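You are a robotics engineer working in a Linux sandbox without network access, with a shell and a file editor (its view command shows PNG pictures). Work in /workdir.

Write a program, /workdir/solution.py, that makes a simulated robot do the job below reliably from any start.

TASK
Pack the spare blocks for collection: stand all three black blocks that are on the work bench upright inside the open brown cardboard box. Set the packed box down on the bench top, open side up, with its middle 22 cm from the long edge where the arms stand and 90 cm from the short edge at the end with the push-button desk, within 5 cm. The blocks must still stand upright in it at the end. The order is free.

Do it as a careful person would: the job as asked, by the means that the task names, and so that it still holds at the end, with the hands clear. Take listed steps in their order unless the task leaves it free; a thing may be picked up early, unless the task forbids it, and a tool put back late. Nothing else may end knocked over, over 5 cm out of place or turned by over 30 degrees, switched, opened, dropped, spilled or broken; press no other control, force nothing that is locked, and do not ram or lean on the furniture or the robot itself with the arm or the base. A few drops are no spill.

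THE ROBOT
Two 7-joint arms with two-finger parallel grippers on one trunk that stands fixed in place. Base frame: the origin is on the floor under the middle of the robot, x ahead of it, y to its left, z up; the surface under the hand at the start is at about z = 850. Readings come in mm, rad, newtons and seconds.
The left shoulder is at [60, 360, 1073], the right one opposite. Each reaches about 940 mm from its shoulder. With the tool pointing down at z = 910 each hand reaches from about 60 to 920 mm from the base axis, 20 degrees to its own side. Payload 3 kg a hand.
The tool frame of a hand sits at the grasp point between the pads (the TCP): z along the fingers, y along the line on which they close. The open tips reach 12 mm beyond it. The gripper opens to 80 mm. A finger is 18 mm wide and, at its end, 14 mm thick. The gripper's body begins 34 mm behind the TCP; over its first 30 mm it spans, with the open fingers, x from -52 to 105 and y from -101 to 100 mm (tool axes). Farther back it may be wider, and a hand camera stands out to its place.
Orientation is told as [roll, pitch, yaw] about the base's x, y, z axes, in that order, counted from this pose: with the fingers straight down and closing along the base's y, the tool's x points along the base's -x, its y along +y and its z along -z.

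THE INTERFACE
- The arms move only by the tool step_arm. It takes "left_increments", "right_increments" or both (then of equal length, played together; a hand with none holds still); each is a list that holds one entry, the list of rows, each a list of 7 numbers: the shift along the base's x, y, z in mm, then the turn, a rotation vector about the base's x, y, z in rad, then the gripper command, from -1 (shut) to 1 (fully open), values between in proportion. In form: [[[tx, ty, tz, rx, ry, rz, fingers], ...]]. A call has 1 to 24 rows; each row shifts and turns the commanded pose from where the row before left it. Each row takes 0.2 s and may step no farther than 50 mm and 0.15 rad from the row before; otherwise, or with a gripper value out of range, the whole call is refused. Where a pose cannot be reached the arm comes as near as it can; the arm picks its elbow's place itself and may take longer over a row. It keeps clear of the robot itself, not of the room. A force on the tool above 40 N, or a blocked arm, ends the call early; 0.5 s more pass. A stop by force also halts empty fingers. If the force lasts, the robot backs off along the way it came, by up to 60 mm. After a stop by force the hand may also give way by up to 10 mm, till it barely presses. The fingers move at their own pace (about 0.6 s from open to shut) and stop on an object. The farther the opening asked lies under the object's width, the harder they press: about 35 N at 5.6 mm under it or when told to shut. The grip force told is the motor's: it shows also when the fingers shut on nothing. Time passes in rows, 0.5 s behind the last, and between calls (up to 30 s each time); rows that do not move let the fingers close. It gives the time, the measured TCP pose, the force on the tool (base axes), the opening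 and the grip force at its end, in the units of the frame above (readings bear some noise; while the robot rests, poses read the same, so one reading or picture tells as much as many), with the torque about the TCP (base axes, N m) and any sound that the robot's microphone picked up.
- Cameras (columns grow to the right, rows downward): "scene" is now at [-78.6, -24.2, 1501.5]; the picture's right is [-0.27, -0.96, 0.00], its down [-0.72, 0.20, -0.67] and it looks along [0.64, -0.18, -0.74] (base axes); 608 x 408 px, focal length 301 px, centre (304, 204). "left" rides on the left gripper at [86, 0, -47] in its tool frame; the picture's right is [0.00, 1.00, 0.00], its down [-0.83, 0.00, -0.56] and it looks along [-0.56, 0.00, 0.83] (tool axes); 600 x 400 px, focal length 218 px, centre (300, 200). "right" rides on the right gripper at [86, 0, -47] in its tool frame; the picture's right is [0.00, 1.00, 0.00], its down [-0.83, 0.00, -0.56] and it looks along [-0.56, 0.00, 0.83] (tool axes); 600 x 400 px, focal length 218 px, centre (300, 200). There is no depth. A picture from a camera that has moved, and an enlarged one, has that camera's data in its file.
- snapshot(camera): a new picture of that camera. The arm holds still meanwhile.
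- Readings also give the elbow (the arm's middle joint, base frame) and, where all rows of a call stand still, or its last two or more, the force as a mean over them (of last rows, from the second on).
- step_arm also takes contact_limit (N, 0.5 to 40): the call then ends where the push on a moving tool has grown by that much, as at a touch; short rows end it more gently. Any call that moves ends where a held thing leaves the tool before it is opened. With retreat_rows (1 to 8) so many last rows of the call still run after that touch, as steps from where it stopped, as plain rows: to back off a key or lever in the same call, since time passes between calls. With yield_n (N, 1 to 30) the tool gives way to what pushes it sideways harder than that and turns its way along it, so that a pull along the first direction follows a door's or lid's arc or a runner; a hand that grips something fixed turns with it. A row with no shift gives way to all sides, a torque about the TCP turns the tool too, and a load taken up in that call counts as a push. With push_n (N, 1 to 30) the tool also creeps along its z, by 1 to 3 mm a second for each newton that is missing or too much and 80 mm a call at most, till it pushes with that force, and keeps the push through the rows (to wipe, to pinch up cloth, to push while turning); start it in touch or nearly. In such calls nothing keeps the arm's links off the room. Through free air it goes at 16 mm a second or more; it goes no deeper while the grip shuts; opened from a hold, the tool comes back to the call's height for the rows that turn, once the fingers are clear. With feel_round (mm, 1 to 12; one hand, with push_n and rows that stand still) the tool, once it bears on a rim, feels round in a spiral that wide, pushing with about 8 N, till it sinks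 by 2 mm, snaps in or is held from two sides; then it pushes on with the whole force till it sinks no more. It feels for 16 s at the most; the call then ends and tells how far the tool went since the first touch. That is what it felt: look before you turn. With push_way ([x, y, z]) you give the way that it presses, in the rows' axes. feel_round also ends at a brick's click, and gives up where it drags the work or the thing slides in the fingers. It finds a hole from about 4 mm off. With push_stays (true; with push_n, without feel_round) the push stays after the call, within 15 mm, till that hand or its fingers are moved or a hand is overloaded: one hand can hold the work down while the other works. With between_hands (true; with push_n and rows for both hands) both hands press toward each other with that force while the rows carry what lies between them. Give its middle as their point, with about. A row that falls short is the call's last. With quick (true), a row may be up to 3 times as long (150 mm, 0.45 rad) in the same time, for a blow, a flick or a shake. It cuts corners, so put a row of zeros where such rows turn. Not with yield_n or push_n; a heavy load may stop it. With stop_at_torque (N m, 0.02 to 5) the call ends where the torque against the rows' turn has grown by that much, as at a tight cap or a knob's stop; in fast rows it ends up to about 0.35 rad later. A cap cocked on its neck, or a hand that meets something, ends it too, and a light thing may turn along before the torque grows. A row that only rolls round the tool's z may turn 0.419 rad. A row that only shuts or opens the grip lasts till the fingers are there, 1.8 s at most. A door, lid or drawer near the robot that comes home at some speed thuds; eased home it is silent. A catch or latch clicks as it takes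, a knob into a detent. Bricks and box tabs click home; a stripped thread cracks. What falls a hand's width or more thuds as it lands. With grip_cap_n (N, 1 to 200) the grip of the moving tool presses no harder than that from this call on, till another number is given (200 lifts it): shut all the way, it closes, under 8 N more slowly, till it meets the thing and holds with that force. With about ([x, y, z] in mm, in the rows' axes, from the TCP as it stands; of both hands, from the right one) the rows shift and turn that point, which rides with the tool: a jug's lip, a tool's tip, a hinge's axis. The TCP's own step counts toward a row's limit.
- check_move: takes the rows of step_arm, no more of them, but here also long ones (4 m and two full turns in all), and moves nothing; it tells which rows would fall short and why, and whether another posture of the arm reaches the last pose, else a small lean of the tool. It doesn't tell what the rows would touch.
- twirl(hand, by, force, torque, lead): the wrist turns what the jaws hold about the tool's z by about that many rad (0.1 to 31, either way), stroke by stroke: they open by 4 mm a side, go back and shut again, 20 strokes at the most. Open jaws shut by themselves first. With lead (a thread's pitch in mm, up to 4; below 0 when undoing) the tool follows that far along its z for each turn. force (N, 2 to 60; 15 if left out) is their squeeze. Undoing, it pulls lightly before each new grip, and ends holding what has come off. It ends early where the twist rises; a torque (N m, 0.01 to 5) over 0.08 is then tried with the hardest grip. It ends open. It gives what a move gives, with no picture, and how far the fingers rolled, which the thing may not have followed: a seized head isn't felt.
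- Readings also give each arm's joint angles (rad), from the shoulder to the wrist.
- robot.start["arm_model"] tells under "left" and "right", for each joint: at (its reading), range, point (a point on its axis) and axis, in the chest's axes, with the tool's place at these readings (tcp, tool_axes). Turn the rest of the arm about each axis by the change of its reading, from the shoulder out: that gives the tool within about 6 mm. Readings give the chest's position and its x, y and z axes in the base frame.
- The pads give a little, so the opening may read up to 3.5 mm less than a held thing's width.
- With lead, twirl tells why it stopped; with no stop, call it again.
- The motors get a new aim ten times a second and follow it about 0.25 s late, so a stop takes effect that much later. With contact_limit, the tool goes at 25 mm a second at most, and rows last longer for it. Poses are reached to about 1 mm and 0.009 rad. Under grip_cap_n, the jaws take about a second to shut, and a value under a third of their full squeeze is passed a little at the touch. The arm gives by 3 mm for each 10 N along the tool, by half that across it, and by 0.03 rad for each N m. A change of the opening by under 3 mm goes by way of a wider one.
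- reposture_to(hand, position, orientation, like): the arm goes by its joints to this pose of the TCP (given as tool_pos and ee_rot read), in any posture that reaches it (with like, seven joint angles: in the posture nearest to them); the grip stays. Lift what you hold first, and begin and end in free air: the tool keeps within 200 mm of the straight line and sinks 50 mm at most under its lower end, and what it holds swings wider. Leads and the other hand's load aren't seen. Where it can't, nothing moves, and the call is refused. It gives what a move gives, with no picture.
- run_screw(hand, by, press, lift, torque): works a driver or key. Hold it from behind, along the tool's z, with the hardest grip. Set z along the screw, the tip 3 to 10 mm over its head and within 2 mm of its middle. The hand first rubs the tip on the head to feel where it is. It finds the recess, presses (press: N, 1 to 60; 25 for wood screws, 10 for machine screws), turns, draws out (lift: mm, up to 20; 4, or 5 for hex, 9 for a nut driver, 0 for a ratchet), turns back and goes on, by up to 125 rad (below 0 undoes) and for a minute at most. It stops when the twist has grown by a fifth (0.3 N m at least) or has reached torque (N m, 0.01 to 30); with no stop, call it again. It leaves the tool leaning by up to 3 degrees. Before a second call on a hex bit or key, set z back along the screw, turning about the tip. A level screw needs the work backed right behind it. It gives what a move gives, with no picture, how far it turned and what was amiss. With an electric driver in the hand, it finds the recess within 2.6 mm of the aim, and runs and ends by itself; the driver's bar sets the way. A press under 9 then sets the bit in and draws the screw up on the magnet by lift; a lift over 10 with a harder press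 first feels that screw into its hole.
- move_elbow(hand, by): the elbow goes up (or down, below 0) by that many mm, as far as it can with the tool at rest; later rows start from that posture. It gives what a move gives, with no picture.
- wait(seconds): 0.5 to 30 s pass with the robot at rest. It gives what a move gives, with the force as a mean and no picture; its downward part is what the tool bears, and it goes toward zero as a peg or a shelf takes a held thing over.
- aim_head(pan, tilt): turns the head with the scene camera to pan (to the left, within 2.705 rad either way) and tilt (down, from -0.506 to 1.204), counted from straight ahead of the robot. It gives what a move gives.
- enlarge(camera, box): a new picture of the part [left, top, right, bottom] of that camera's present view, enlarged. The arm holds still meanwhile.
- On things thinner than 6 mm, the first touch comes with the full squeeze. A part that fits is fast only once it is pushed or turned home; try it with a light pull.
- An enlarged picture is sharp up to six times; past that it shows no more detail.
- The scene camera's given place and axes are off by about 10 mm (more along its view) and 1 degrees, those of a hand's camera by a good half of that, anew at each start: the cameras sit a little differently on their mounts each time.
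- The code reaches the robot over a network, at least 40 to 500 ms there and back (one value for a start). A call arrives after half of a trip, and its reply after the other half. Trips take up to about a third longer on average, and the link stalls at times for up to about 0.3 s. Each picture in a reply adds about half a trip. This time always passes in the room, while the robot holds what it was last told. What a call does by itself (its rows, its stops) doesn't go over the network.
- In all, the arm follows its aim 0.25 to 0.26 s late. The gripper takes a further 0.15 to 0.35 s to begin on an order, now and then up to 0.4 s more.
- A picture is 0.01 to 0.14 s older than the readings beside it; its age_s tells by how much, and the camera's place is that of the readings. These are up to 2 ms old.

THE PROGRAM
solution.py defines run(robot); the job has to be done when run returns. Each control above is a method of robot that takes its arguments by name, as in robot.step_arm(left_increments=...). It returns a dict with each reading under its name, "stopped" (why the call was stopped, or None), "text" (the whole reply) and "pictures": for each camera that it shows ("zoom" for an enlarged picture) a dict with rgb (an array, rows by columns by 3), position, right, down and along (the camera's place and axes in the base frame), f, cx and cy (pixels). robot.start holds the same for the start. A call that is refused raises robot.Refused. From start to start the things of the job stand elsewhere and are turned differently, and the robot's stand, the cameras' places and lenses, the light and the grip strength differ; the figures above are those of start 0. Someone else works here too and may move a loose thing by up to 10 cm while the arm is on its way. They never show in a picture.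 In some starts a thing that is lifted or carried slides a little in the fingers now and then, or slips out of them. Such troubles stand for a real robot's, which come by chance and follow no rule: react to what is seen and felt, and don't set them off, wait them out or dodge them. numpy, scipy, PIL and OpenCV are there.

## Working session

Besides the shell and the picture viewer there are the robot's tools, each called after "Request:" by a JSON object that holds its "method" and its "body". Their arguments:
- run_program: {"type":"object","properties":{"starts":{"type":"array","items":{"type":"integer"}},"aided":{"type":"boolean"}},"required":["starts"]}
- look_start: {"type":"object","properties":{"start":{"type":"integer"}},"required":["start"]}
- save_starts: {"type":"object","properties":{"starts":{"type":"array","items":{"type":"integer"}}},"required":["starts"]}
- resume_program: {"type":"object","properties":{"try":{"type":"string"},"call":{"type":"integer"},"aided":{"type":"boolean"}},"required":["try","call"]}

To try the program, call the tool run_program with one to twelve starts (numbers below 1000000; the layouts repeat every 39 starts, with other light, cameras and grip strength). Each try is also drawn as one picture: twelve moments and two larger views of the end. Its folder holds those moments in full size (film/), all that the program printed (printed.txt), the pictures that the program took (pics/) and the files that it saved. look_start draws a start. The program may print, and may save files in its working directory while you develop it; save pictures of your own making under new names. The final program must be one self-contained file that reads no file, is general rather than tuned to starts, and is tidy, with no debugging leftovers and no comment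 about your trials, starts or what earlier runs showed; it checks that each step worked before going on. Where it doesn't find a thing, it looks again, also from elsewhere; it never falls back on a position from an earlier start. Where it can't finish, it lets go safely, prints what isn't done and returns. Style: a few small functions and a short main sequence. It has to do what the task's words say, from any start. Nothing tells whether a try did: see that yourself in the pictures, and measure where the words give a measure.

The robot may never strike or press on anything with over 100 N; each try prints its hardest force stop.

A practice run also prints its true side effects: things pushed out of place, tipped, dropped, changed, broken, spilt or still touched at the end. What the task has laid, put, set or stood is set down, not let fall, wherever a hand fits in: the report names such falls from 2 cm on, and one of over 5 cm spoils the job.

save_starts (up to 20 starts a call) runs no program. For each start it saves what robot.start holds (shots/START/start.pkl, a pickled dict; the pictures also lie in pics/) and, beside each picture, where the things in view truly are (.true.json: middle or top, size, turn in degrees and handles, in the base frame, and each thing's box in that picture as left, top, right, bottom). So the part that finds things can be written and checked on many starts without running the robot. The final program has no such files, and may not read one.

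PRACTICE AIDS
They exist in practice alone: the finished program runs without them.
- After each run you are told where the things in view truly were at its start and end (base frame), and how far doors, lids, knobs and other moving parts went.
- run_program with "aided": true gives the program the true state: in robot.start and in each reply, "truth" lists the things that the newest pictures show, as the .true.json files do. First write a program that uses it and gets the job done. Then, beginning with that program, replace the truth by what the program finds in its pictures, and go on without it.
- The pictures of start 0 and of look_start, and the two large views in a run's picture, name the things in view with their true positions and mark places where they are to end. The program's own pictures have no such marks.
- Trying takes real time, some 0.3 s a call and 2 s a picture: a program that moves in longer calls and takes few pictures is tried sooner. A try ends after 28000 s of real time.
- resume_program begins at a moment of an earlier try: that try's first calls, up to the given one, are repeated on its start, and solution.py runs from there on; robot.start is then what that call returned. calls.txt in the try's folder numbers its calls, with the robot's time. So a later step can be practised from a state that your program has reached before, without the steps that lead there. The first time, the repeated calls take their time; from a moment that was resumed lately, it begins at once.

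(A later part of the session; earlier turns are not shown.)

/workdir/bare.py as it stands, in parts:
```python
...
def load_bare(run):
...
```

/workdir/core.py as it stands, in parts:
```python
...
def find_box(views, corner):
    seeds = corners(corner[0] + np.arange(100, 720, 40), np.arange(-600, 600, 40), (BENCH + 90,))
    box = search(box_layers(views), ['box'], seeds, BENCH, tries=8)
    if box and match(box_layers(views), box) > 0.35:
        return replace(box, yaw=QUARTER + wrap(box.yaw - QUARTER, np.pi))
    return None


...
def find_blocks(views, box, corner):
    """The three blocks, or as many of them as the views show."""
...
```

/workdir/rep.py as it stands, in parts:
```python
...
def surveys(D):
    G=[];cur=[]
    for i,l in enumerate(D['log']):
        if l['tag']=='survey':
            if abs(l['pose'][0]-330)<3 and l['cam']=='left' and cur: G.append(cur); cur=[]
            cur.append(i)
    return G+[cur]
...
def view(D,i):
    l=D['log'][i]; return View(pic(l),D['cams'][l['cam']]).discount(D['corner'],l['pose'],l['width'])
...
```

Request:
{"method": "run_program", "body": {"starts": [1067,1068,1069,1070,1071,1072,1073,1074,1075,1076,1077,1078]}}

```text
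start 1067: the program ran to its end; ended at 356 s after 239 calls; force stops 0; side effects: none; picture: runs/051_start1067/film.png
truly, at the start (base frame, mm): black block middle [390.0, 194.0, 898.0], turned -46.0 degrees; black block middle [413.0, 32.0, 898.0], turned -170.0 degrees; black block middle [459.0, -123.0, 898.0], turned -1.0 degrees; open cardboard box middle [747.0, -105.0, 930.0], turned -58.0 degrees; work bench top [710.0, 150.0, 850.0], turned -90.0 degrees; pivot bush middle [652.0, -392.0, 863.0], turned -90.0 degrees; pivot bush middle [648.0, -422.0, 863.0], turned -70.0 degrees; pivot bush middle [678.0, -408.0, 863.0], turned -50.0 degrees; pivot bush middle [722.0, -385.0, 864.0], turned -131.0 degrees; parts bin middle [710.0, -420.0, 885.0], turned -90.0 degrees; pivot bush middle [677.0, -453.0, 864.0], turned -76.0 degrees; pivot bush middle [724.0, -440.0, 864.0], turned 34.0 degrees; line start button middle [725.0, -575.0, 943.0], slid to -0.0 (shut 0.0, open 4.0); far belt button middle [815.0, -575.0, 943.0], slid to -0.0 (shut 0.0, open 4.0); cap screw middle [871.0, -408.0, 859.0], turned 20.0 degrees; plug gauge middle [626.0, 479.0, 856.0], turned -78.0 degrees
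truly, at the end (base frame, mm): black block middle [471.0, -49.0, 904.0], turned 180.0 degrees; ship carton top [515.0, -47.0, 856.0], turned -90.0 degrees; black block middle [558.0, -14.0, 904.0], turned 180.0 degrees; black block middle [558.0, -85.0, 904.0], turned 0.0 degrees; open cardboard box middle [512.0, -49.0, 930.0], turned -90.0 degrees; work bench top [710.0, 150.0, 850.0], turned -90.0 degrees; plug gauge middle [626.0, 479.0, 856.0], turned -78.0 degrees
truly, parts that move: line start button slides from 0 (shut) to 4 (open) mm: -0 at the start, -0 to -0 on the way, -0 at the end; far belt button slides from 0 (shut) to 4 (open) mm: -0 at the start, -0 to -0 on the way, -0 at the end; parts scale tare button slides from 0 (shut) to 2 (open) mm: -0 at the start, -0 to -0 on the way, -0 at the end; stop button slides from 0 (shut) to 4 (open) mm: -0 at the start, -0 to -0 on the way, -0 at the end; reset button slides from 0 (shut) to 4 (open) mm: -0 at the start, -0 to -0 on the way, -0 at the end; emergency stop button slides from 0 (shut) to 7 (open) mm: 0 at the start, 0 to 0 on the way, 0 at the end; top bench drawer slides from 0 (shut) to 420 (open) mm: 0 at the start, 0 to 0 on the way, 0 at the end
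Done.

start 1068: the program ran to its end; ended at 347 s after 239 calls; force stops 0; side effects: none; picture: runs/051_start1068/film.png
truly, at the start (base frame, mm): black block middle [582.0, 162.0, 898.0], turned -8.0 degrees; black block middle [433.0, 18.0, 898.0], turned -43.0 degrees; black block middle [479.0, -213.0, 898.0], turned 49.0 degrees; open cardboard box middle [763.0, -72.0, 930.0], turned 84.0 degrees; work bench top [710.0, 150.0, 850.0], turned -90.0 degrees; plug gauge middle [681.0, 385.0, 856.0], turned -78.0 degrees; pivot bush middle [652.0, -392.0, 863.0], turned -90.0 degrees; pivot bush middle [648.0, -422.0, 863.0], turned -70.0 degrees; pivot bush middle [678.0, -408.0, 863.0], turned -50.0 degrees; parts bin middle [710.0, -420.0, 885.0], turned -90.0 degrees; pivot bush middle [677.0, -453.0, 864.0], turned -76.0 degrees; pivot bush middle [724.0, -440.0, 864.0], turned 34.0 degrees
truly, at the end (base frame, mm): black block middle [466.0, -47.0, 904.0], turned 180.0 degrees; ship carton top [511.0, -48.0, 856.0], turned 90.0 degrees; black block middle [559.0, -12.0, 904.0], turned 0.0 degrees; black block middle [550.0, -82.0, 904.0], turned 0.0 degrees; open cardboard box middle [513.0, -46.0, 930.0], turned 90.0 degrees; work bench top [710.0, 150.0, 850.0], turned -90.0 degrees; plug gauge middle [681.0, 385.0, 856.0], turned -78.0 degrees
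truly, parts that move: line start button slides from 0 (shut) to 4 (open) mm: -0 at the start, -0 to -0 on the way, -0 at the end; parts scale tare button slides from 0 (shut) to 2 (open) mm: -0 at the start, -0 to -0 on the way, -0 at the end; stop button slides from 0 (shut) to 4 (open) mm: -0 at the start, -0 to -0 on the way, -0 at the end; reset button slides from 0 (shut) to 4 (open) mm: -0 at the start, -0 to -0 on the way, -0 at the end; emergency stop button slides from 0 (shut) to 7 (open) mm: 0 at the start, 0 to 0 on the way, 0 at the end; top bench drawer slides from 0 (shut) to 420 (open) mm: 0 at the start, 0 to 0 on the way, 0 at the end; far belt button slides from 0 (shut) to 4 (open) mm: -0 at the start, -0 to -0 on the way, -0 at the end
Done.

start 1069: the program ran to its end; ended at 1176 s after 614 calls; force stops 0; side effects: none; picture: runs/051_start1069/film.png
truly, at the start (base frame, mm): black block middle [377.0, 111.0, 898.0], turned -140.0 degrees; black block middle [329.0, -66.0, 898.0], turned 16.0 degrees; black block middle [385.0, -374.0, 898.0], turned -150.0 degrees; open cardboard box middle [719.0, -148.0, 930.0], turned -30.0 degrees; work bench top [710.0, 150.0, 850.0], turned -90.0 degrees; pivot bush middle [652.0, -392.0, 863.0], turned -90.0 degrees; pivot bush middle [648.0, -422.0, 863.0], turned -70.0 degrees; pivot bush middle [678.0, -408.0, 863.0], turned -50.0 degrees; parts bin middle [710.0, -420.0, 885.0], turned -90.0 degrees; pivot bush middle [677.0, -453.0, 864.0], turned -76.0 degrees; plug gauge middle [626.0, 238.0, 856.0], turned -78.0 degrees; pivot bush middle [722.0, -385.0, 864.0], turned -131.0 degrees; pivot bush middle [724.0, -440.0, 864.0], turned 34.0 degrees; line start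 button middle [725.0, -575.0, 943.0], slid to -0.0 (shut 0.0, open 4.0); far belt button middle [815.0, -575.0, 943.0], slid to -0.0 (shut 0.0, open 4.0); cap screw middle [871.0, -408.0, 859.0], turned 20.0 degrees
truly, at the end (base frame, mm): black block middle [553.0, -8.0, 904.0], turned 180.0 degrees; ship carton top [512.0, -45.0, 856.0], turned -90.0 degrees; black block middle [464.0, -45.0, 904.0], turned 1.0 degrees; black block middle [553.0, -81.0, 904.0], turned 0.0 degrees; open cardboard box middle [509.0, -47.0, 930.0], turned -90.0 degrees; work bench top [710.0, 150.0, 850.0], turned -90.0 degrees; plug gauge middle [626.0, 238.0, 856.0], turned -78.0 degrees
truly, parts that move: line start button slides from 0 (shut) to 4 (open) mm: -0 at the start, -0 to -0 on the way, -0 at the end; far belt button slides from 0 (shut) to 4 (open) mm: -0 at the start, -0 to -0 on the way, -0 at the end; parts scale tare button slides from 0 (shut) to 2 (open) mm: -0 at the start, -0 to -0 on the way, -0 at the end; stop button slides from 0 (shut) to 4 (open) mm: -0 at the start, -0 to -0 on the way, -0 at the end; reset button slides from 0 (shut) to 4 (open) mm: -0 at the start, -0 to -0 on the way, -0 at the end; emergency stop button slides from 0 (shut) to 7 (open) mm: 0 at the start, 0 to 0 on the way, 0 at the end; line direction switch turns from -40 (shut) to 40 (open) degrees: -40 at the start, -40 to -40 on the way, -40 at the end; ram switch turns from -40 (shut) to 40 (open) degrees: -40 at the start, -40 to -40 on the way, -40 at the end
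Looking again: the load slipped.
Looking again: the load slipped.
Looking again: the load slipped.
Looking again: the load slipped.
Looking again: the block has slid in the fingers.
Looking again: the block has been moved.
Looking again: the load slipped.
Looking again: the load slipped.
Looking again: the load slipped.
Done.

start 1070: the program ran to its end; ended at 335 s after 214 calls; force stops 0; side effects: none; picture: runs/051_start1070/film.png
truly, at the start (base frame, mm): black block middle [454.0, -70.0, 898.0], turned 66.0 degrees; ship carton top [752.0, -123.0, 856.0], turned 164.0 degrees; black block middle [499.0, -209.0, 898.0], turned -118.0 degrees; black block middle [620.0, -478.0, 898.0], turned 5.0 degrees; open cardboard box middle [751.0, -120.0, 930.0], turned 164.0 degrees; work bench top [760.0, 100.0, 850.0], turned -90.0 degrees; plug gauge middle [676.0, 186.0, 856.0], turned -78.0 degrees; pivot bush middle [698.0, -472.0, 863.0], turned -70.0 degrees; pivot bush middle [702.0, -442.0, 863.0], turned -90.0 degrees; pivot bush middle [728.0, -458.0, 863.0], turned -50.0 degrees; pivot bush middle [727.0, -503.0, 864.0], turned -76.0 degrees; parts bin middle [760.0, -470.0, 885.0], turned -90.0 degrees; line start button middle [775.0, -625.0, 943.0], slid to -0.0 (shut 0.0, open 4.0); pivot bush middle [772.0, -434.0, 864.0], turned -131.0 degrees; pivot bush middle [774.0, -489.0, 864.0], turned 34.0 degrees
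truly, at the end (base frame, mm): black block middle [606.0, -59.0, 904.0], turned -179.0 degrees; ship carton top [562.0, -98.0, 856.0], turned 91.0 degrees; black block middle [514.0, -96.0, 904.0], turned 1.0 degrees; black block middle [602.0, -134.0, 904.0], turned 0.0 degrees; open cardboard box middle [564.0, -96.0, 930.0], turned 91.0 degrees; work bench top [760.0, 100.0, 850.0], turned -90.0 degrees; plug gauge middle [676.0, 186.0, 856.0], turned -78.0 degrees
truly, parts that move: line start button slides from 0 (shut) to 4 (open) mm: -0 at the start, -0 to -0 on the way, -0 at the end; parts scale tare button slides from 0 (shut) to 2 (open) mm: -0 at the start, -0 to -0 on the way, -0 at the end; stop button slides from 0 (shut) to 4 (open) mm: -0 at the start, -0 to -0 on the way, -0 at the end; far belt button slides from 0 (shut) to 4 (open) mm: -0 at the start, -0 to -0 on the way, -0 at the end; line direction switch turns from -40 (shut) to 40 (open) degrees: -40 at the start, -40 to -40 on the way, -40 at the end
Done.

start 1071: the program ran to its end; ended at 557 s after 287 calls; force stops 0; side effects: none; picture: runs/051_start1071/film.png
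truly, at the start (base frame, mm): black block middle [435.0, 405.0, 898.0], turned -63.0 degrees; ship carton top [793.0, -40.0, 856.0], turned -142.0 degrees; black block middle [429.0, 129.0, 898.0], turned -147.0 degrees; black block middle [421.0, -129.0, 898.0], turned 108.0 degrees; open cardboard box middle [790.0, -39.0, 930.0], turned -142.0 degrees; work bench top [710.0, 150.0, 850.0], turned -90.0 degrees; pivot bush middle [652.0, -392.0, 863.0], turned -90.0 degrees; pivot bush middle [678.0, -408.0, 863.0], turned -50.0 degrees; pivot bush middle [648.0, -422.0, 863.0], turned -70.0 degrees; parts bin middle [710.0, -420.0, 885.0], turned -90.0 degrees; pivot bush middle [724.0, -440.0, 864.0], turned 34.0 degrees; pivot bush middle [677.0, -453.0, 864.0], turned -76.0 degrees; plug gauge middle [626.0, 486.0, 856.0], turned -78.0 degrees; cap screw middle [871.0, -408.0, 859.0], turned 20.0 degrees; line start button middle [725.0, -575.0, 943.0], slid to -0.0 (shut 0.0, open 4.0); cap screw middle [886.0, -419.0, 859.0], turned -158.0 degrees
truly, at the end (base frame, mm): black block middle [560.0, -17.0, 904.0], turned -2.0 degrees; ship carton top [516.0, -52.0, 856.0], turned -91.0 degrees; black block middle [475.0, -53.0, 904.0], turned -1.0 degrees; black block middle [562.0, -88.0, 904.0], turned -1.0 degrees; open cardboard box middle [513.0, -54.0, 930.0], turned -91.0 degrees; work bench top [710.0, 150.0, 850.0], turned -90.0 degrees; plug gauge middle [626.0, 486.0, 856.0], turned -78.0 degrees
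truly, parts that move: line start button slides from 0 (shut) to 4 (open) mm: -0 at the start, -0 to -0 on the way, -0 at the end; parts scale tare button slides from 0 (shut) to 2 (open) mm: -0 at the start, -0 to -0 on the way, -0 at the end; stop button slides from 0 (shut) to 4 (open) mm: -0 at the start, -0 to -0 on the way, -0 at the end; reset button slides from 0 (shut) to 4 (open) mm: -0 at the start, -0 to -0 on the way, -0 at the end; emergency stop button slides from 0 (shut) to 7 (open) mm: 0 at the start, 0 to 0 on the way, 0 at the end; far belt button slides from 0 (shut) to 4 (open) mm: -0 at the start, -0 to -0 on the way, -0 at the end; top bench drawer slides from 0 (shut) to 420 (open) mm: 0 at the start, 0 to 0 on the way, 0 at the end; middle bench drawer slides from 0 (shut) to 420 (open) mm: 0 at the start, 0 to 0 on the way, 0 at the end
Looking again: the block has slid in the fingers.
Looking again: the block has slid in the fingers.
Done.

start 1072: the program ran to its end; ended at 371 s after 237 calls; force stops 0; side effects: none; picture: runs/051_start1072/film.png
truly, at the start (base frame, mm): black block middle [501.0, 120.0, 898.0], turned -126.0 degrees; black block middle [417.0, -7.0, 898.0], turned 159.0 degrees; black block middle [404.0, -291.0, 898.0], turned -60.0 degrees; open cardboard box middle [655.0, -184.0, 930.0], turned 81.0 degrees; work bench top [710.0, 100.0, 850.0], turned -90.0 degrees; plug gauge middle [542.0, 335.0, 856.0], turned -78.0 degrees; pivot bush middle [652.0, -442.0, 863.0], turned -90.0 degrees; pivot bush middle [648.0, -472.0, 863.0], turned -70.0 degrees; pivot bush middle [678.0, -458.0, 863.0], turned -50.0 degrees; pivot bush middle [677.0, -503.0, 864.0], turned -76.0 degrees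; pivot bush middle [722.0, -434.0, 864.0], turned -131.0 degrees; parts bin middle [710.0, -470.0, 885.0], turned -90.0 degrees; pivot bush middle [724.0, -489.0, 864.0], turned 34.0 degrees; parts scale tare button middle [644.0, 535.0, 869.0], slid to -0.0 (shut 0.0, open 2.0)
truly, at the end (base frame, mm): black block middle [468.0, -96.0, 904.0], turned 180.0 degrees; ship carton top [512.0, -97.0, 856.0], turned 90.0 degrees; black block middle [561.0, -61.0, 904.0], turned 180.0 degrees; black block middle [557.0, -133.0, 904.0], turned 0.0 degrees; open cardboard box middle [515.0, -95.0, 930.0], turned 90.0 degrees; work bench top [710.0, 100.0, 850.0], turned -90.0 degrees; plug gauge middle [542.0, 335.0, 856.0], turned -78.0 degrees
truly, parts that move: parts scale tare button slides from 0 (shut) to 2 (open) mm: -0 at the start, -0 to -0 on the way, -0 at the end; line start button slides from 0 (shut) to 4 (open) mm: -0 at the start, -0 to -0 on the way, -0 at the end; stop button slides from 0 (shut) to 4 (open) mm: -0 at the start, -0 to -0 on the way, -0 at the end; reset button slides from 0 (shut) to 4 (open) mm: -0 at the start, -0 to -0 on the way, -0 at the end; emergency stop button slides from 0 (shut) to 7 (open) mm: 0 at the start, 0 to 0 on the way, 0 at the end; far belt button slides from 0 (shut) to 4 (open) mm: -0 at the start, -0 to -0 on the way, -0 at the end; top bench drawer slides from 0 (shut) to 420 (open) mm: 0 at the start, 0 to 0 on the way, 0 at the end
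Done.

start 1073: the program ran to its end; ended at 346 s after 238 calls; force stops 0; side effects: none; picture: runs/051_start1073/film.png
truly, at the start (base frame, mm): black block middle [309.0, 146.0, 898.0], turned 5.0 degrees; ship carton top [561.0, -52.0, 856.0], turned 111.0 degrees; black block middle [324.0, -119.0, 898.0], turned 179.0 degrees; black block middle [506.0, -337.0, 898.0], turned -70.0 degrees; open cardboard box middle [563.0, -49.0, 930.0], turned 111.0 degrees; plug gauge middle [539.0, 385.0, 856.0], turned -78.0 degrees; pivot bush middle [602.0, -392.0, 863.0], turned -90.0 degrees; pivot bush middle [598.0, -422.0, 863.0], turned -70.0 degrees; pivot bush middle [628.0, -408.0, 863.0], turned -50.0 degrees; pivot bush middle [672.0, -384.0, 864.0], turned -131.0 degrees; parts bin middle [660.0, -420.0, 885.0], turned -90.0 degrees; pivot bush middle [627.0, -453.0, 864.0], turned -76.0 degrees; pivot bush middle [674.0, -439.0, 864.0], turned 34.0 degrees; line start button middle [675.0, -575.0, 943.0], slid to -0.0 (shut 0.0, open 4.0)
truly, at the end (base frame, mm): black block middle [423.0, -50.0, 904.0], turned 0.0 degrees; ship carton top [461.0, -49.0, 856.0], turned 90.0 degrees; black block middle [509.0, -84.0, 904.0], turned -180.0 degrees; black block middle [508.0, -11.0, 904.0], turned -180.0 degrees; open cardboard box middle [464.0, -47.0, 930.0], turned 90.0 degrees; work bench top [660.0, 150.0, 850.0], turned -90.0 degrees; plug gauge middle [539.0, 385.0, 856.0], turned -78.0 degrees
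truly, parts that move: line start button slides from 0 (shut) to 4 (open) mm: -0 at the start, -0 to -0 on the way, -0 at the end; stop button slides from 0 (shut) to 4 (open) mm: -0 at the start, -0 to -0 on the way, -0 at the end; parts scale tare button slides from 0 (shut) to 2 (open) mm: -0 at the start, -0 to -0 on the way, -0 at the end; reset button slides from 0 (shut) to 4 (open) mm: -0 at the start, -0 to -0 on the way, -0 at the end; emergency stop button slides from 0 (shut) to 7 (open) mm: 0 at the start, 0 to 0 on the way, 0 at the end; near belt button slides from 0 (shut) to 4 (open) mm: -0 at the start, -0 to -0 on the way, -0 at the end; far belt button slides from 0 (shut) to 4 (open) mm: -0 at the start, -0 to -0 on the way, -0 at the end; line direction switch turns from -40 (shut) to 40 (open) degrees: -40 at the start, -40 to -40 on the way, -40 at the end
Done.

start 1074: the program ran to its end; ended at 458 s after 290 calls; force stops 0; side effects: none; picture: runs/051_start1074/film.png
truly, at the start (base frame, mm): black block middle [383.0, 252.0, 898.0], turned -24.0 degrees; black block middle [414.0, -47.0, 898.0], turned 21.0 degrees; black block middle [651.0, -272.0, 898.0], turned -148.0 degrees; open cardboard box middle [777.0, -41.0, 930.0], turned -13.0 degrees; work bench top [760.0, 150.0, 850.0], turned -90.0 degrees; plug gauge middle [676.0, 439.0, 856.0], turned -78.0 degrees; pivot bush middle [702.0, -392.0, 863.0], turned -90.0 degrees; pivot bush middle [698.0, -422.0, 863.0], turned -70.0 degrees; pivot bush middle [728.0, -408.0, 863.0], turned -50.0 degrees; pivot bush middle [727.0, -453.0, 864.0], turned -76.0 degrees; pivot bush middle [772.0, -385.0, 864.0], turned -131.0 degrees; parts bin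 middle [760.0, -420.0, 885.0], turned -90.0 degrees; pivot bush middle [774.0, -440.0, 864.0], turned 34.0 degrees
truly, at the end (base frame, mm): black block middle [606.0, -9.0, 904.0], turned 0.0 degrees; ship carton top [561.0, -45.0, 856.0], turned -90.0 degrees; black block middle [603.0, -82.0, 904.0], turned 0.0 degrees; black block middle [519.0, -47.0, 904.0], turned 0.0 degrees; open cardboard box middle [558.0, -47.0, 930.0], turned -90.0 degrees; work bench top [760.0, 150.0, 850.0], turned -90.0 degrees; plug gauge middle [676.0, 439.0, 856.0], turned -78.0 degrees
truly, parts that move: parts scale tare button slides from 0 (shut) to 2 (open) mm: -0 at the start, -0 to -0 on the way, -0 at the end; line start button slides from 0 (shut) to 4 (open) mm: -0 at the start, -0 to -0 on the way, -0 at the end; stop button slides from 0 (shut) to 4 (open) mm: -0 at the start, -0 to -0 on the way, -0 at the end; reset button slides from 0 (shut) to 4 (open) mm: -0 at the start, -0 to -0 on the way, -0 at the end; far belt button slides from 0 (shut) to 4 (open) mm: -0 at the start, -0 to -0 on the way, -0 at the end; line direction switch turns from -40 (shut) to 40 (open) degrees: -40 at the start, -40 to -40 on the way, -40 at the end; emergency stop button slides from 0 (shut) to 7 (open) mm: 0 at the start, 0 to 0 on the way, 0 at the end
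Looking again: the load slipped.
Looking again: the load slipped.
Done.

start 1075: the program ran to its end; ended at 752 s after 431 calls; force stops 1, the hardest at 40 N; side effects: none; picture: runs/051_start1075/film.png
truly, at the start (base frame, mm): black block middle [497.0, 355.0, 898.0], turned 104.0 degrees; ship carton top [659.0, 53.0, 856.0], turned 177.0 degrees; black block middle [311.0, 91.0, 898.0], turned -102.0 degrees; black block middle [494.0, -159.0, 898.0], turned 58.0 degrees; open cardboard box middle [657.0, 56.0, 930.0], turned 177.0 degrees; work bench top [660.0, 200.0, 850.0], turned -90.0 degrees; plug gauge middle [613.0, 435.0, 856.0], turned -78.0 degrees; pivot bush middle [602.0, -342.0, 863.0], turned -90.0 degrees; pivot bush middle [598.0, -372.0, 863.0], turned -70.0 degrees; pivot bush middle [628.0, -358.0, 863.0], turned -50.0 degrees; parts bin middle [660.0, -370.0, 885.0], turned -90.0 degrees; pivot bush middle [627.0, -403.0, 864.0], turned -76.0 degrees; pivot bush middle [674.0, -389.0, 864.0], turned 34.0 degrees; parts scale tare button middle [594.0, 635.0, 869.0], slid to -0.0 (shut 0.0, open 2.0); line start button middle [675.0, -525.0, 943.0], slid to -0.0 (shut 0.0, open 4.0)
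truly, at the end (base frame, mm): black block middle [411.0, 8.0, 904.0], turned 0.0 degrees; ship carton top [458.0, 5.0, 856.0], turned 90.0 degrees; black block middle [500.0, 41.0, 904.0], turned -180.0 degrees; black block middle [500.0, -30.0, 904.0], turned 0.0 degrees; open cardboard box middle [461.0, 7.0, 930.0], turned 90.0 degrees; pivot bush middle [602.0, -342.0, 863.0], turned -90.0 degrees; pivot bush middle [598.0, -372.0, 863.0], turned -70.0 degrees; pivot bush middle [628.0, -358.0, 863.0], turned -50.0 degrees; pivot bush middle [627.0, -403.0, 864.0], turned -76.0 degrees; parts bin middle [660.0, -370.0, 885.0], turned -90.0 degrees; pivot bush middle [672.0, -334.0, 864.0], turned -131.0 degrees; line start button middle [675.0, -525.0, 943.0], slid to -0.0 (shut 0.0, open 4.0); pivot bush middle [674.0, -389.0, 864.0], turned 34.0 degrees; far belt button middle [765.0, -525.0, 943.0], slid to -0.0 (shut 0.0, open 4.0)
truly, parts that move: parts scale tare button slides from 0 (shut) to 2 (open) mm: -0 at the start, -0 to -0 on the way, -0 at the end; line start button slides from 0 (shut) to 4 (open) mm: -0 at the start, -0 to -0 on the way, -0 at the end; stop button slides from 0 (shut) to 4 (open) mm: -0 at the start, -0 to -0 on the way, -0 at the end; reset button slides from 0 (shut) to 4 (open) mm: -0 at the start, -0 to -0 on the way, -0 at the end; far belt button slides from 0 (shut) to 4 (open) mm: -0 at the start, -0 to -0 on the way, -0 at the end; near belt button slides from 0 (shut) to 4 (open) mm: -0 at the start, -0 to -0 on the way, -0 at the end; emergency stop button slides from 0 (shut) to 7 (open) mm: 0 at the start, 0 to 0 on the way, 0 at the end; air valve lever turns from 0 (shut) to 90 (open) degrees: 0 at the start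, 0 to 0 on the way, 0 at the end
Looking again: the load slipped.
Looking again: the load slipped.
Looking again: the load slipped.
Done.

start 1076: the program ran to its end; ended at 420 s after 237 calls; force stops 0; side effects: none; picture: runs/051_start1076/film.png
truly, at the start (base frame, mm): black block middle [377.0, -97.0, 898.0], turned 73.0 degrees; ship carton top [637.0, -125.0, 856.0], turned -126.0 degrees; black block middle [303.0, -240.0, 898.0], turned -155.0 degrees; black block middle [326.0, -462.0, 898.0], turned 87.0 degrees; open cardboard box middle [634.0, -125.0, 930.0], turned -126.0 degrees; work bench top [660.0, 100.0, 850.0], turned -90.0 degrees; plug gauge middle [576.0, 199.0, 856.0], turned -78.0 degrees; pivot bush middle [602.0, -442.0, 863.0], turned -90.0 degrees; pivot bush middle [598.0, -472.0, 863.0], turned -70.0 degrees; pivot bush middle [628.0, -458.0, 863.0], turned -50.0 degrees; pivot bush middle [627.0, -503.0, 864.0], turned -76.0 degrees; parts bin middle [660.0, -470.0, 885.0], turned -90.0 degrees; pivot bush middle [672.0, -434.0, 864.0], turned -131.0 degrees; pivot bush middle [674.0, -489.0, 864.0], turned 34.0 degrees
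truly, at the end (base frame, mm): black block middle [422.0, -100.0, 904.0], turned 0.0 degrees; ship carton top [463.0, -98.0, 856.0], turned -90.0 degrees; black block middle [510.0, -136.0, 904.0], turned 178.0 degrees; black block middle [509.0, -62.0, 904.0], turned 0.0 degrees; open cardboard box middle [461.0, -100.0, 930.0], turned -90.0 degrees; work bench top [660.0, 100.0, 850.0], turned -90.0 degrees; plug gauge middle [576.0, 199.0, 856.0], turned -78.0 degrees
truly, parts that move: stop button slides from 0 (shut) to 4 (open) mm: -0 at the start, -0 to -0 on the way, -0 at the end; parts scale tare button slides from 0 (shut) to 2 (open) mm: -0 at the start, -0 to -0 on the way, -0 at the end; line start button slides from 0 (shut) to 4 (open) mm: -0 at the start, -0 to -0 on the way, -0 at the end; far belt button slides from 0 (shut) to 4 (open) mm: -0 at the start, -0 to -0 on the way, -0 at the end; emergency stop button slides from 0 (shut) to 7 (open) mm: 0 at the start, 0 to 0 on the way, 0 at the end; reset button slides from 0 (shut) to 4 (open) mm: -0 at the start, -0 to -0 on the way, -0 at the end; line direction switch turns from -40 (shut) to 40 (open) degrees: -40 at the start, -40 to -40 on the way, -40 at the end
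Done.

start 1077: the program ran to its end; ended at 398 s after 239 calls; force stops 0; side effects: none; picture: runs/051_start1077/film.png
truly, at the start (base frame, mm): black block middle [411.0, 139.0, 898.0], turned 33.0 degrees; black block middle [369.0, 47.0, 898.0], turned 138.0 degrees; black block middle [328.0, -187.0, 898.0], turned -91.0 degrees; open cardboard box middle [679.0, -78.0, 930.0], turned -67.0 degrees; work bench top [710.0, 150.0, 850.0], turned -90.0 degrees; pivot bush middle [652.0, -392.0, 863.0], turned -90.0 degrees; pivot bush middle [648.0, -422.0, 863.0], turned -70.0 degrees; pivot bush middle [678.0, -408.0, 863.0], turned -50.0 degrees; pivot bush middle [677.0, -453.0, 864.0], turned -76.0 degrees; pivot bush middle [722.0, -385.0, 864.0], turned -131.0 degrees; parts bin middle [710.0, -420.0, 885.0], turned -90.0 degrees; pivot bush middle [724.0, -440.0, 864.0], turned 34.0 degrees; line start button middle [725.0, -575.0, 943.0], slid to -0.0 (shut 0.0, open 4.0); plug gauge middle [626.0, 427.0, 856.0], turned -78.0 degrees
truly, at the end (base frame, mm): black block middle [469.0, -41.0, 904.0], turned 0.0 degrees; ship carton top [512.0, -44.0, 856.0], turned -90.0 degrees; black block middle [557.0, -6.0, 904.0], turned -180.0 degrees; black block middle [555.0, -79.0, 904.0], turned 180.0 degrees; open cardboard box middle [509.0, -46.0, 930.0], turned -90.0 degrees; work bench top [710.0, 150.0, 850.0], turned -90.0 degrees; plug gauge middle [626.0, 427.0, 856.0], turned -78.0 degrees
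truly, parts that move: line start button slides from 0 (shut) to 4 (open) mm: -0 at the start, -0 to -0 on the way, -0 at the end; parts scale tare button slides from 0 (shut) to 2 (open) mm: -0 at the start, -0 to -0 on the way, -0 at the end; stop button slides from 0 (shut) to 4 (open) mm: -0 at the start, -0 to -0 on the way, -0 at the end; reset button slides from 0 (shut) to 4 (open) mm: -0 at the start, -0 to -0 on the way, -0 at the end; emergency stop button slides from 0 (shut) to 7 (open) mm: 0 at the start, 0 to 0 on the way, 0 at the end; top bench drawer slides from 0 (shut) to 420 (open) mm: 0 at the start, 0 to 0 on the way, 0 at the end; far belt button slides from 0 (shut) to 4 (open) mm: -0 at the start, -0 to -0 on the way, -0 at the end
Done.

start 1078: the program ran to its end; ended at 389 s after 245 calls; force stops 0; side effects: none; picture: runs/051_start1078/film.png
truly, at the start (base frame, mm): black block middle [588.0, -85.0, 898.0], turned -94.0 degrees; black block middle [407.0, -293.0, 898.0], turned -77.0 degrees; black block middle [620.0, -492.0, 898.0], turned 113.0 degrees; open cardboard box middle [812.0, -177.0, 930.0], turned 178.0 degrees; work bench top [760.0, 100.0, 850.0], turned -90.0 degrees; pivot bush middle [702.0, -442.0, 863.0], turned -90.0 degrees; pivot bush middle [727.0, -503.0, 864.0], turned -76.0 degrees; pivot bush middle [728.0, -458.0, 863.0], turned -50.0 degrees; line start button middle [775.0, -625.0, 943.0], slid to -0.0 (shut 0.0, open 4.0); parts bin middle [760.0, -470.0, 885.0], turned -90.0 degrees; pivot bush middle [774.0, -489.0, 864.0], turned 34.0 degrees; pivot bush middle [772.0, -434.0, 864.0], turned -131.0 degrees
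truly, at the end (base frame, mm): black block middle [604.0, -63.0, 904.0], turned -180.0 degrees; ship carton top [558.0, -98.0, 856.0], turned 90.0 degrees; black block middle [600.0, -132.0, 904.0], turned -179.0 degrees; black block middle [514.0, -99.0, 904.0], turned -180.0 degrees; open cardboard box middle [561.0, -96.0, 930.0], turned 90.0 degrees; work bench top [760.0, 100.0, 850.0], turned -90.0 degrees; plug gauge middle [676.0, 223.0, 856.0], turned -78.0 degrees
truly, parts that move: line start button slides from 0 (shut) to 4 (open) mm: -0 at the start, -0 to -0 on the way, -0 at the end; parts scale tare button slides from 0 (shut) to 2 (open) mm: -0 at the start, -0 to -0 on the way, -0 at the end; stop button slides from 0 (shut) to 4 (open) mm: -0 at the start, -0 to -0 on the way, -0 at the end; far belt button slides from 0 (shut) to 4 (open) mm: -0 at the start, -0 to -0 on the way, -0 at the end; line direction switch turns from -40 (shut) to 40 (open) degrees: -40 at the start, -40 to -40 on the way, -40 at the end
Looking again: the block has slid in the fingers.
Done.
```

Request:
{"method": "run_program", "body": {"starts": [1079,1080,1081]}}

```text
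start 1079: the program ran to its end; ended at 353 s after 238 calls; force stops 0; side effects: none; picture: runs/052_start1079/film.png
truly, at the start (base frame, mm): black block middle [496.0, 135.0, 898.0], turned -56.0 degrees; black block middle [352.0, -111.0, 898.0], turned -103.0 degrees; black block middle [467.0, -315.0, 898.0], turned 131.0 degrees; open cardboard box middle [762.0, 3.0, 930.0], turned 89.0 degrees; pivot bush middle [652.0, -392.0, 863.0], turned -90.0 degrees; pivot bush middle [648.0, -422.0, 863.0], turned -70.0 degrees; pivot bush middle [678.0, -408.0, 863.0], turned -50.0 degrees; pivot bush middle [722.0, -385.0, 864.0], turned -131.0 degrees; pivot bush middle [677.0, -453.0, 864.0], turned -76.0 degrees; parts bin middle [710.0, -420.0, 885.0], turned -90.0 degrees; pivot bush middle [724.0, -440.0, 864.0], turned 34.0 degrees; line start button middle [725.0, -575.0, 943.0], slid to -0.0 (shut 0.0, open 4.0); plug gauge middle [626.0, 483.0, 856.0], turned -78.0 degrees; far belt button middle [815.0, -575.0, 943.0], slid to -0.0 (shut 0.0, open 4.0)
truly, at the end (base frame, mm): black block middle [554.0, -10.0, 904.0], turned 0.0 degrees; ship carton top [509.0, -48.0, 856.0], turned 90.0 degrees; black block middle [551.0, -83.0, 904.0], turned -180.0 degrees; black block middle [465.0, -52.0, 904.0], turned 0.0 degrees; open cardboard box middle [512.0, -46.0, 930.0], turned 90.0 degrees; work bench top [710.0, 150.0, 850.0], turned -90.0 degrees; plug gauge middle [626.0, 483.0, 856.0], turned -78.0 degrees
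truly, parts that move: line start button slides from 0 (shut) to 4 (open) mm: -0 at the start, -0 to -0 on the way, -0 at the end; far belt button slides from 0 (shut) to 4 (open) mm: -0 at the start, -0 to -0 on the way, -0 at the end; parts scale tare button slides from 0 (shut) to 2 (open) mm: -0 at the start, -0 to -0 on the way, -0 at the end; stop button slides from 0 (shut) to 4 (open) mm: -0 at the start, -0 to -0 on the way, -0 at the end; reset button slides from 0 (shut) to 4 (open) mm: -0 at the start, -0 to -0 on the way, -0 at the end; emergency stop button slides from 0 (shut) to 7 (open) mm: 0 at the start, 0 to 0 on the way, 0 at the end; line direction switch turns from -40 (shut) to 40 (open) degrees: -40 at the start, -40 to -40 on the way, -40 at the end
Done.

start 1080: the program ran to its end; ended at 408 s after 265 calls; force stops 0; side effects: none; picture: runs/052_start1080/film.png
truly, at the start (base frame, mm): black block middle [343.0, 265.0, 898.0], turned -126.0 degrees; ship carton top [681.0, 99.0, 856.0], turned 0.0 degrees; black block middle [428.0, -52.0, 898.0], turned 50.0 degrees; black block middle [453.0, -178.0, 898.0], turned 101.0 degrees; open cardboard box middle [683.0, 96.0, 930.0], turned 0.0 degrees; pivot bush middle [652.0, -342.0, 863.0], turned -90.0 degrees; pivot bush middle [678.0, -358.0, 863.0], turned -50.0 degrees; pivot bush middle [722.0, -335.0, 864.0], turned -131.0 degrees; pivot bush middle [648.0, -372.0, 863.0], turned -70.0 degrees; parts bin middle [710.0, -370.0, 885.0], turned -90.0 degrees; pivot bush middle [677.0, -403.0, 864.0], turned -76.0 degrees; pivot bush middle [724.0, -390.0, 864.0], turned 34.0 degrees; plug gauge middle [659.0, 435.0, 856.0], turned -78.0 degrees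; line start button middle [725.0, -525.0, 943.0], slid to -0.0 (shut 0.0, open 4.0); cap screw middle [871.0, -358.0, 859.0], turned 20.0 degrees; far belt button middle [815.0, -525.0, 943.0], slid to -0.0 (shut 0.0, open 4.0)
truly, at the end (base frame, mm): black block middle [557.0, 40.0, 904.0], turned -180.0 degrees; ship carton top [512.0, 7.0, 856.0], turned 90.0 degrees; black block middle [555.0, -30.0, 904.0], turned 0.0 degrees; black block middle [473.0, 6.0, 904.0], turned -180.0 degrees; open cardboard box middle [514.0, 9.0, 930.0], turned 90.0 degrees; pivot bush middle [652.0, -342.0, 863.0], turned -90.0 degrees; pivot bush middle [648.0, -372.0, 863.0], turned -70.0 degrees; pivot bush middle [678.0, -358.0, 863.0], turned -50.0 degrees; pivot bush middle [677.0, -403.0, 864.0], turned -76.0 degrees; parts bin middle [710.0, -370.0, 885.0], turned -90.0 degrees; pivot bush middle [722.0, -335.0, 864.0], turned -131.0 degrees; line start button middle [725.0, -525.0, 943.0], slid to -0.0 (shut 0.0, open 4.0); pivot bush middle [724.0, -390.0, 864.0], turned 34.0 degrees
truly, parts that move: line start button slides from 0 (shut) to 4 (open) mm: -0 at the start, -0 to -0 on the way, -0 at the end; far belt button slides from 0 (shut) to 4 (open) mm: -0 at the start, -0 to -0 on the way, -0 at the end; stop button slides from 0 (shut) to 4 (open) mm: -0 at the start, -0 to -0 on the way, -0 at the end; parts scale tare button slides from 0 (shut) to 2 (open) mm: -0 at the start, -0 to -0 on the way, -0 at the end; reset button slides from 0 (shut) to 4 (open) mm: -0 at the start, -0 to -0 on the way, -0 at the end; emergency stop button slides from 0 (shut) to 7 (open) mm: 0 at the start, 0 to 0 on the way, 0 at the end; line direction switch turns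 from -40 (shut) to 40 (open) degrees: -40 at the start, -40 to -40 on the way, -40 at the end; ram switch turns from -40 (shut) to 40 (open) degrees: -40 at the start, -40 to -40 on the way, -40 at the end
Looking again: the block has slid in the fingers.
Done.

start 1081: the program ran to its end; ended at 446 s after 291 calls; force stops 0; side effects: none; picture: runs/052_start1081/film.png
truly, at the start (base frame, mm): black block middle [412.0, -53.0, 898.0], turned 94.0 degrees; black block middle [378.0, -180.0, 898.0], turned 117.0 degrees; black block middle [547.0, -257.0, 898.0], turned 83.0 degrees; open cardboard box middle [772.0, -50.0, 930.0], turned -1.0 degrees; work bench top [760.0, 150.0, 850.0], turned -90.0 degrees; pivot bush middle [702.0, -392.0, 863.0], turned -90.0 degrees; pivot bush middle [698.0, -422.0, 863.0], turned -70.0 degrees; pivot bush middle [728.0, -408.0, 863.0], turned -50.0 degrees; pivot bush middle [727.0, -453.0, 864.0], turned -76.0 degrees; parts bin middle [760.0, -420.0, 885.0], turned -90.0 degrees; pivot bush middle [774.0, -440.0, 864.0], turned 34.0 degrees
truly, at the end (base frame, mm): black block middle [603.0, -11.0, 904.0], turned 179.0 degrees; ship carton top [561.0, -46.0, 856.0], turned -90.0 degrees; black block middle [601.0, -83.0, 904.0], turned 0.0 degrees; black block middle [521.0, -47.0, 904.0], turned 180.0 degrees; open cardboard box middle [559.0, -48.0, 930.0], turned -90.0 degrees; work bench top [760.0, 150.0, 850.0], turned -90.0 degrees; plug gauge middle [676.0, 307.0, 856.0], turned -78.0 degrees
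truly, parts that move: parts scale tare button slides from 0 (shut) to 2 (open) mm: -0 at the start, -0 to -0 on the way, -0 at the end; line start button slides from 0 (shut) to 4 (open) mm: -0 at the start, -0 to -0 on the way, -0 at the end; stop button slides from 0 (shut) to 4 (open) mm: -0 at the start, -0 to -0 on the way, -0 at the end; reset button slides from 0 (shut) to 4 (open) mm: -0 at the start, -0 to -0 on the way, -0 at the end; far belt button slides from 0 (shut) to 4 (open) mm: -0 at the start, -0 to -0 on the way, -0 at the end; emergency stop button slides from 0 (shut) to 7 (open) mm: 0 at the start, 0 to 0 on the way, 0 at the end
Looking again: the block has slid in the fingers.
Looking again: the load slipped.
Done.
```

View /workdir/runs/051_start1075/film.png

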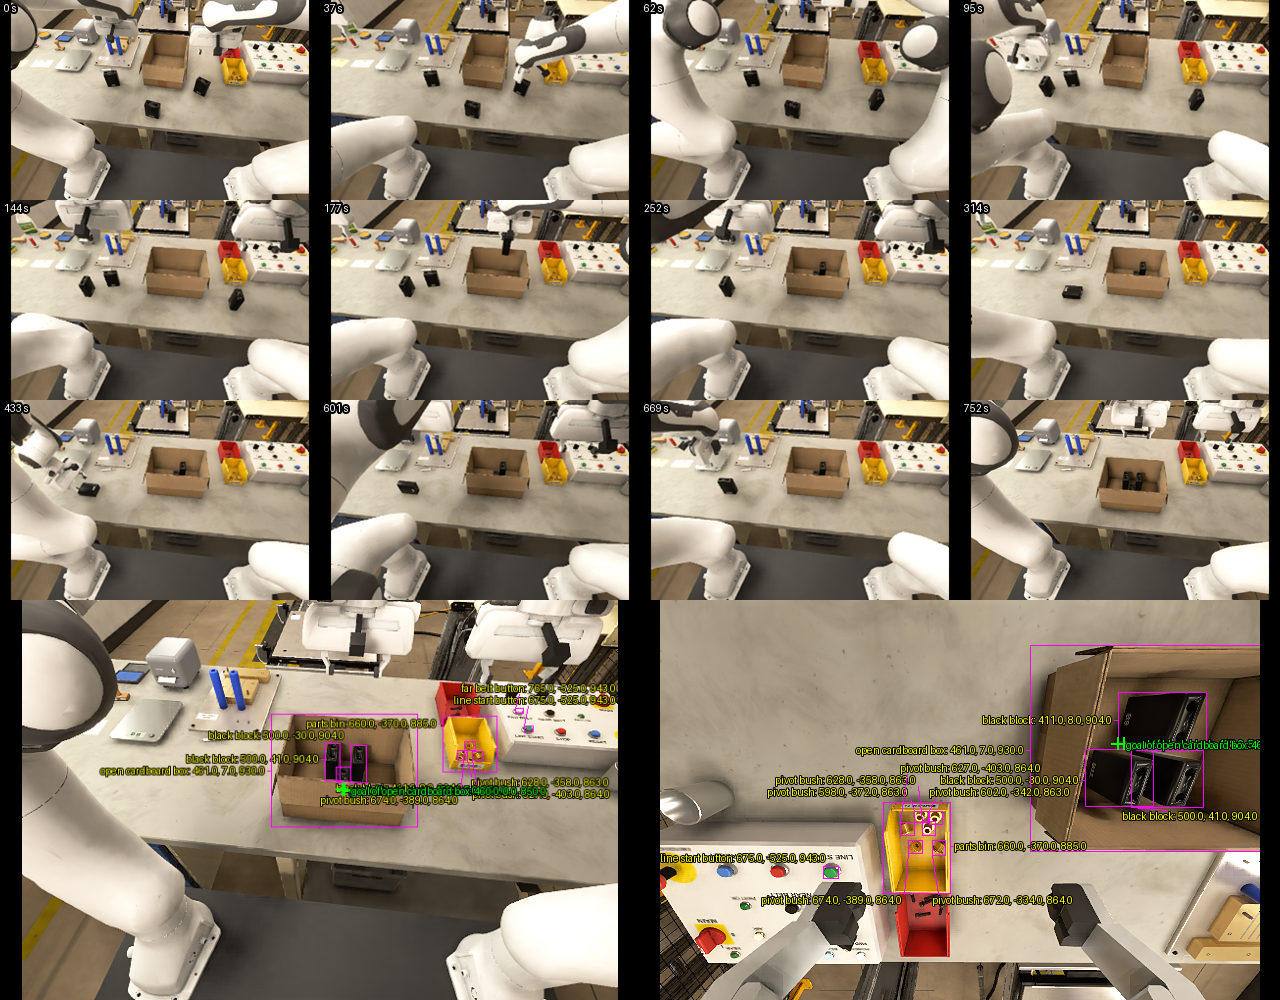

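```bash
cd /workdir && R=$(ls -d runs/049_* runs/05[012]_*); echo tries $(echo $R | wc -w); for r in $R; do cmp -s $r/solution.py solution.py || echo differs $r; done
cat $(for r in $R; do echo $r/printed.txt; done) | sort | uniq -c
echo "with slip-out: $(grep -l 'load slipped' $(for r in $R; do echo $r/printed.txt; done) | wc -l)"; echo "with slip or slide: $(grep -l -E 'load slipped|has slid' $(for r in $R; do echo $r/printed.txt; done) | wc -l)"
awk '{printf "%s:%.0f:%s ", $1,$2,substr($4,1,2)}' runs/051_start1075/calls.txt | sed 's/:st//g' | fold -w 240; echo; grep -v -E '^[0-9]+ [0-9.]+ s [a-z_]+$' runs/051_start1075/calls.txt | head
```

```text
tries 39
     39 Done.
      1 Looking again: an arm did not arrive.
      2 Looking again: the block has been moved.
     17 Looking again: the block has slid in the fingers.
      1 Looking again: the hand met something.
     41 Looking again: the load slipped.
with slip-out: 13
with slip or slide: 18
1:3 2:3:sn 3:3:sn 4:5 5:6:sn 6:6:sn 7:8 8:8:sn 9:8:sn 10:10 11:10:sn 12:10:sn 13:15 14:17 15:17:sn 16:17:sn 17:20 18:21:sn 19:21:sn 20:23 21:23:sn 22:26:ch 23:27:ch 24:31 25:32 26:33:sn 27:36 28:37:sn 29:38 30:41 31:43 32:46 33:48 34:49 35:
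51 36:53 37:54 38:57 39:58 40:58:sn 41:58:sn 42:62 43:62:sn 44:62:sn 45:64 46:64:sn 47:68:ch 48:72 49:73 50:73:sn 51:77 52:77:sn 53:79 54:82 55:84 56:88 57:90 58:92 59:93 60:95 61:96 62:99 63:101:re 64:103:re 65:104 66:104:sn 67:105:sn 68:1
08 69:108:sn 70:109:sn 71:111 72:111:sn 73:114:ch 74:119 75:120 76:120:sn 77:125 78:127 79:129 80:133 81:134 82:136 83:137 84:139 85:140 86:144 87:145 88:145:sn 89:146:sn 90:148 91:149:sn 92:149:sn 93:151 94:151:sn 95:154:ch 96:155:ch 97:15
5:ch 98:158 99:159 100:160:sn 101:164 102:164:sn 103:165 104:168 105:170 106:171 107:172:sn 108:174 109:174:sn 110:177 111:177:sn 112:179 113:185 114:187 115:189 116:190 117:192 118:195 119:196 120:196:sn 121:196:sn 122:199 123:199:sn 124:2
00:sn 125:202 126:202:sn 127:205:ch 128:205:ch 129:209 130:210 131:212 132:212:sn 133:216 134:216:sn 135:217 136:220 137:222 138:227 139:227:sn 140:229 141:229:sn 142:232 143:232:sn 144:234 145:240 146:241 147:243 148:245 149:246 150:252 15
1:253 152:255:re 153:257:re 154:258 155:258:sn 156:258:sn 157:261 158:261:sn 159:262:sn 160:264 161:264:sn 162:267:ch 163:271 164:272 165:272:sn 166:276 167:277:sn 168:278 169:281 170:283 171:285 172:287 173:289 174:290 175:292 176:294 177:
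296 178:296:sn 179:296:sn 180:299 181:299:sn 182:299:sn 183:302 184:302:sn 185:309 186:309:sn 187:309:sn 188:314:ch 189:317 190:318 191:319 192:320:sn 193:326 194:326:sn 195:328 196:330 197:332 198:334 199:336 200:338 201:340 202:341 203:34
4 204:345 205:345:sn 206:346:sn 207:348 208:349:sn 209:349:sn 210:351 211:351:sn 212:358 213:359:sn 214:359:sn 215:363:ch 216:366 217:367 218:369 219:369:sn 220:375 221:375:sn 222:377 223:380 224:382 225:387 226:388 227:389 228:391 229:392 
230:394 231:396 232:397 233:400 234:402:re 235:404 236:404:sn 237:404:sn 238:407 239:407:sn 240:407:sn 241:409 242:410:sn 243:417 244:417:sn 245:417:sn 246:421:ch 247:425 248:426 249:427 250:427:sn 251:433 252:434:sn 253:435 254:438 255:440
 256:443 257:445 258:447 259:448 260:450 261:452 262:453 263:456 264:458 265:458:sn 266:458:sn 267:461 268:461:sn 269:462:sn 270:464 271:464:sn 272:468:ch 273:472 274:473 275:473:sn 276:477 277:477:sn 278:479 279:482 280:483 281:486 282:486
:sn 283:488 284:488:sn 285:491 286:493 287:494 288:496 289:498 290:500 291:501 292:502:sn 293:502:sn 294:505 295:505:sn 296:505:sn 297:507 298:508:sn 299:515 300:515:sn 301:516:sn 302:520:ch 303:524 304:525 305:532 306:533 307:538 308:540 3
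09:542 310:544 311:546 312:548 313:550:re 314:551 315:551:sn 316:552:sn 317:554 318:555:sn 319:555:sn 320:557 321:557:sn 322:564 323:564:sn 324:565:sn 325:569:ch 326:572 327:573 328:573:sn 329:578 330:578:sn 331:580 332:583 333:584 334:589 
335:591 336:592 337:594 338:596 339:597 340:600 341:603:re 342:604 343:604:sn 344:604:sn 345:607 346:607:sn 347:608:sn 348:610 349:610:sn 350:617 351:617:sn 352:618:sn 353:622:ch 354:625 355:626 356:627:sn 357:632 358:632:sn 359:633 360:636
 361:638 362:642 363:643 364:645 365:646 366:648 367:650 368:651 369:655 370:656 371:656:sn 372:657:sn 373:659 374:660:sn 375:660:sn 376:662 377:662:sn 378:665:ch 379:669 380:671 381:671:sn 382:675 383:675:sn 384:676 385:680 386:682 387:685
 388:685:sn 389:688 390:688:sn 391:691 392:691:sn 393:693 394:698 395:700 396:702 397:703 398:705 399:708 400:709:re 401:711 402:711:sn 403:711:sn 404:714 405:714:sn 406:714:sn 407:717 408:717:sn 409:720:ch 410:722 411:722:sn 412:723:sn 413
:727 414:730 415:732 416:733 417:735 418:736 419:738 420:740 421:742 422:743 423:745 424:747 425:747:sn 426:747:sn 427:750 428:750:sn 429:750:sn 430:752 431:752:sn 
```

```bash
cd /workdir && ls runs/051_start1075/pics | wc -l; OMP_NUM_THREADS=1 timeout 500 python3 - <<'E'
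from bare import *
D=load_bare('051_start1075'); G=surveys(D); print(D['corner'],len(G))
ims=[]
for k in (9,10,11,12):
    g=G[k]; V=[view(D,i) for i in g]; box=find_box(V[2:5],D['corner']); print(k,g,box,find_blocks(V,box,D['corner']),flush=True)
    if k in (10,11): ims.append(np.hstack([cv2.imdecode(D['log'][i]['pic']['rgb'],1)[:,:,::-1] for i in (g[0],g[-2])]))
cv2.imwrite('v/f1075.png',np.vstack(ims))
E
```

```text
282
[ 242. -898.] 16
9 [82, 83, 84, 85, 86] <box 560 -12 90> [<upright 427 477 3>, <upright 514 -10 -1 in>, <upright 601 -47 -0 in>]
10 [91, 92, 93, 94, 95, 96, 97] <box 560 -11 90> [<on edge 389 179 205>, <upright 513 -9 -1 in>, <upright 601 -47 176 in>]
11 [98, 99, 100, 101, 102, 103, 104] <box 560 -12 90> [<on edge 390 275 206>, <upright 513 -9 180 in>, <upright 601 -47 179 in>]
12 [107, 108, 109, 110, 111, 112, 113] <box 560 -12 90> [<upright 513 -10 -1 in>, <on edge 424 474 93>, <upright 602 -47 180 in>]
```

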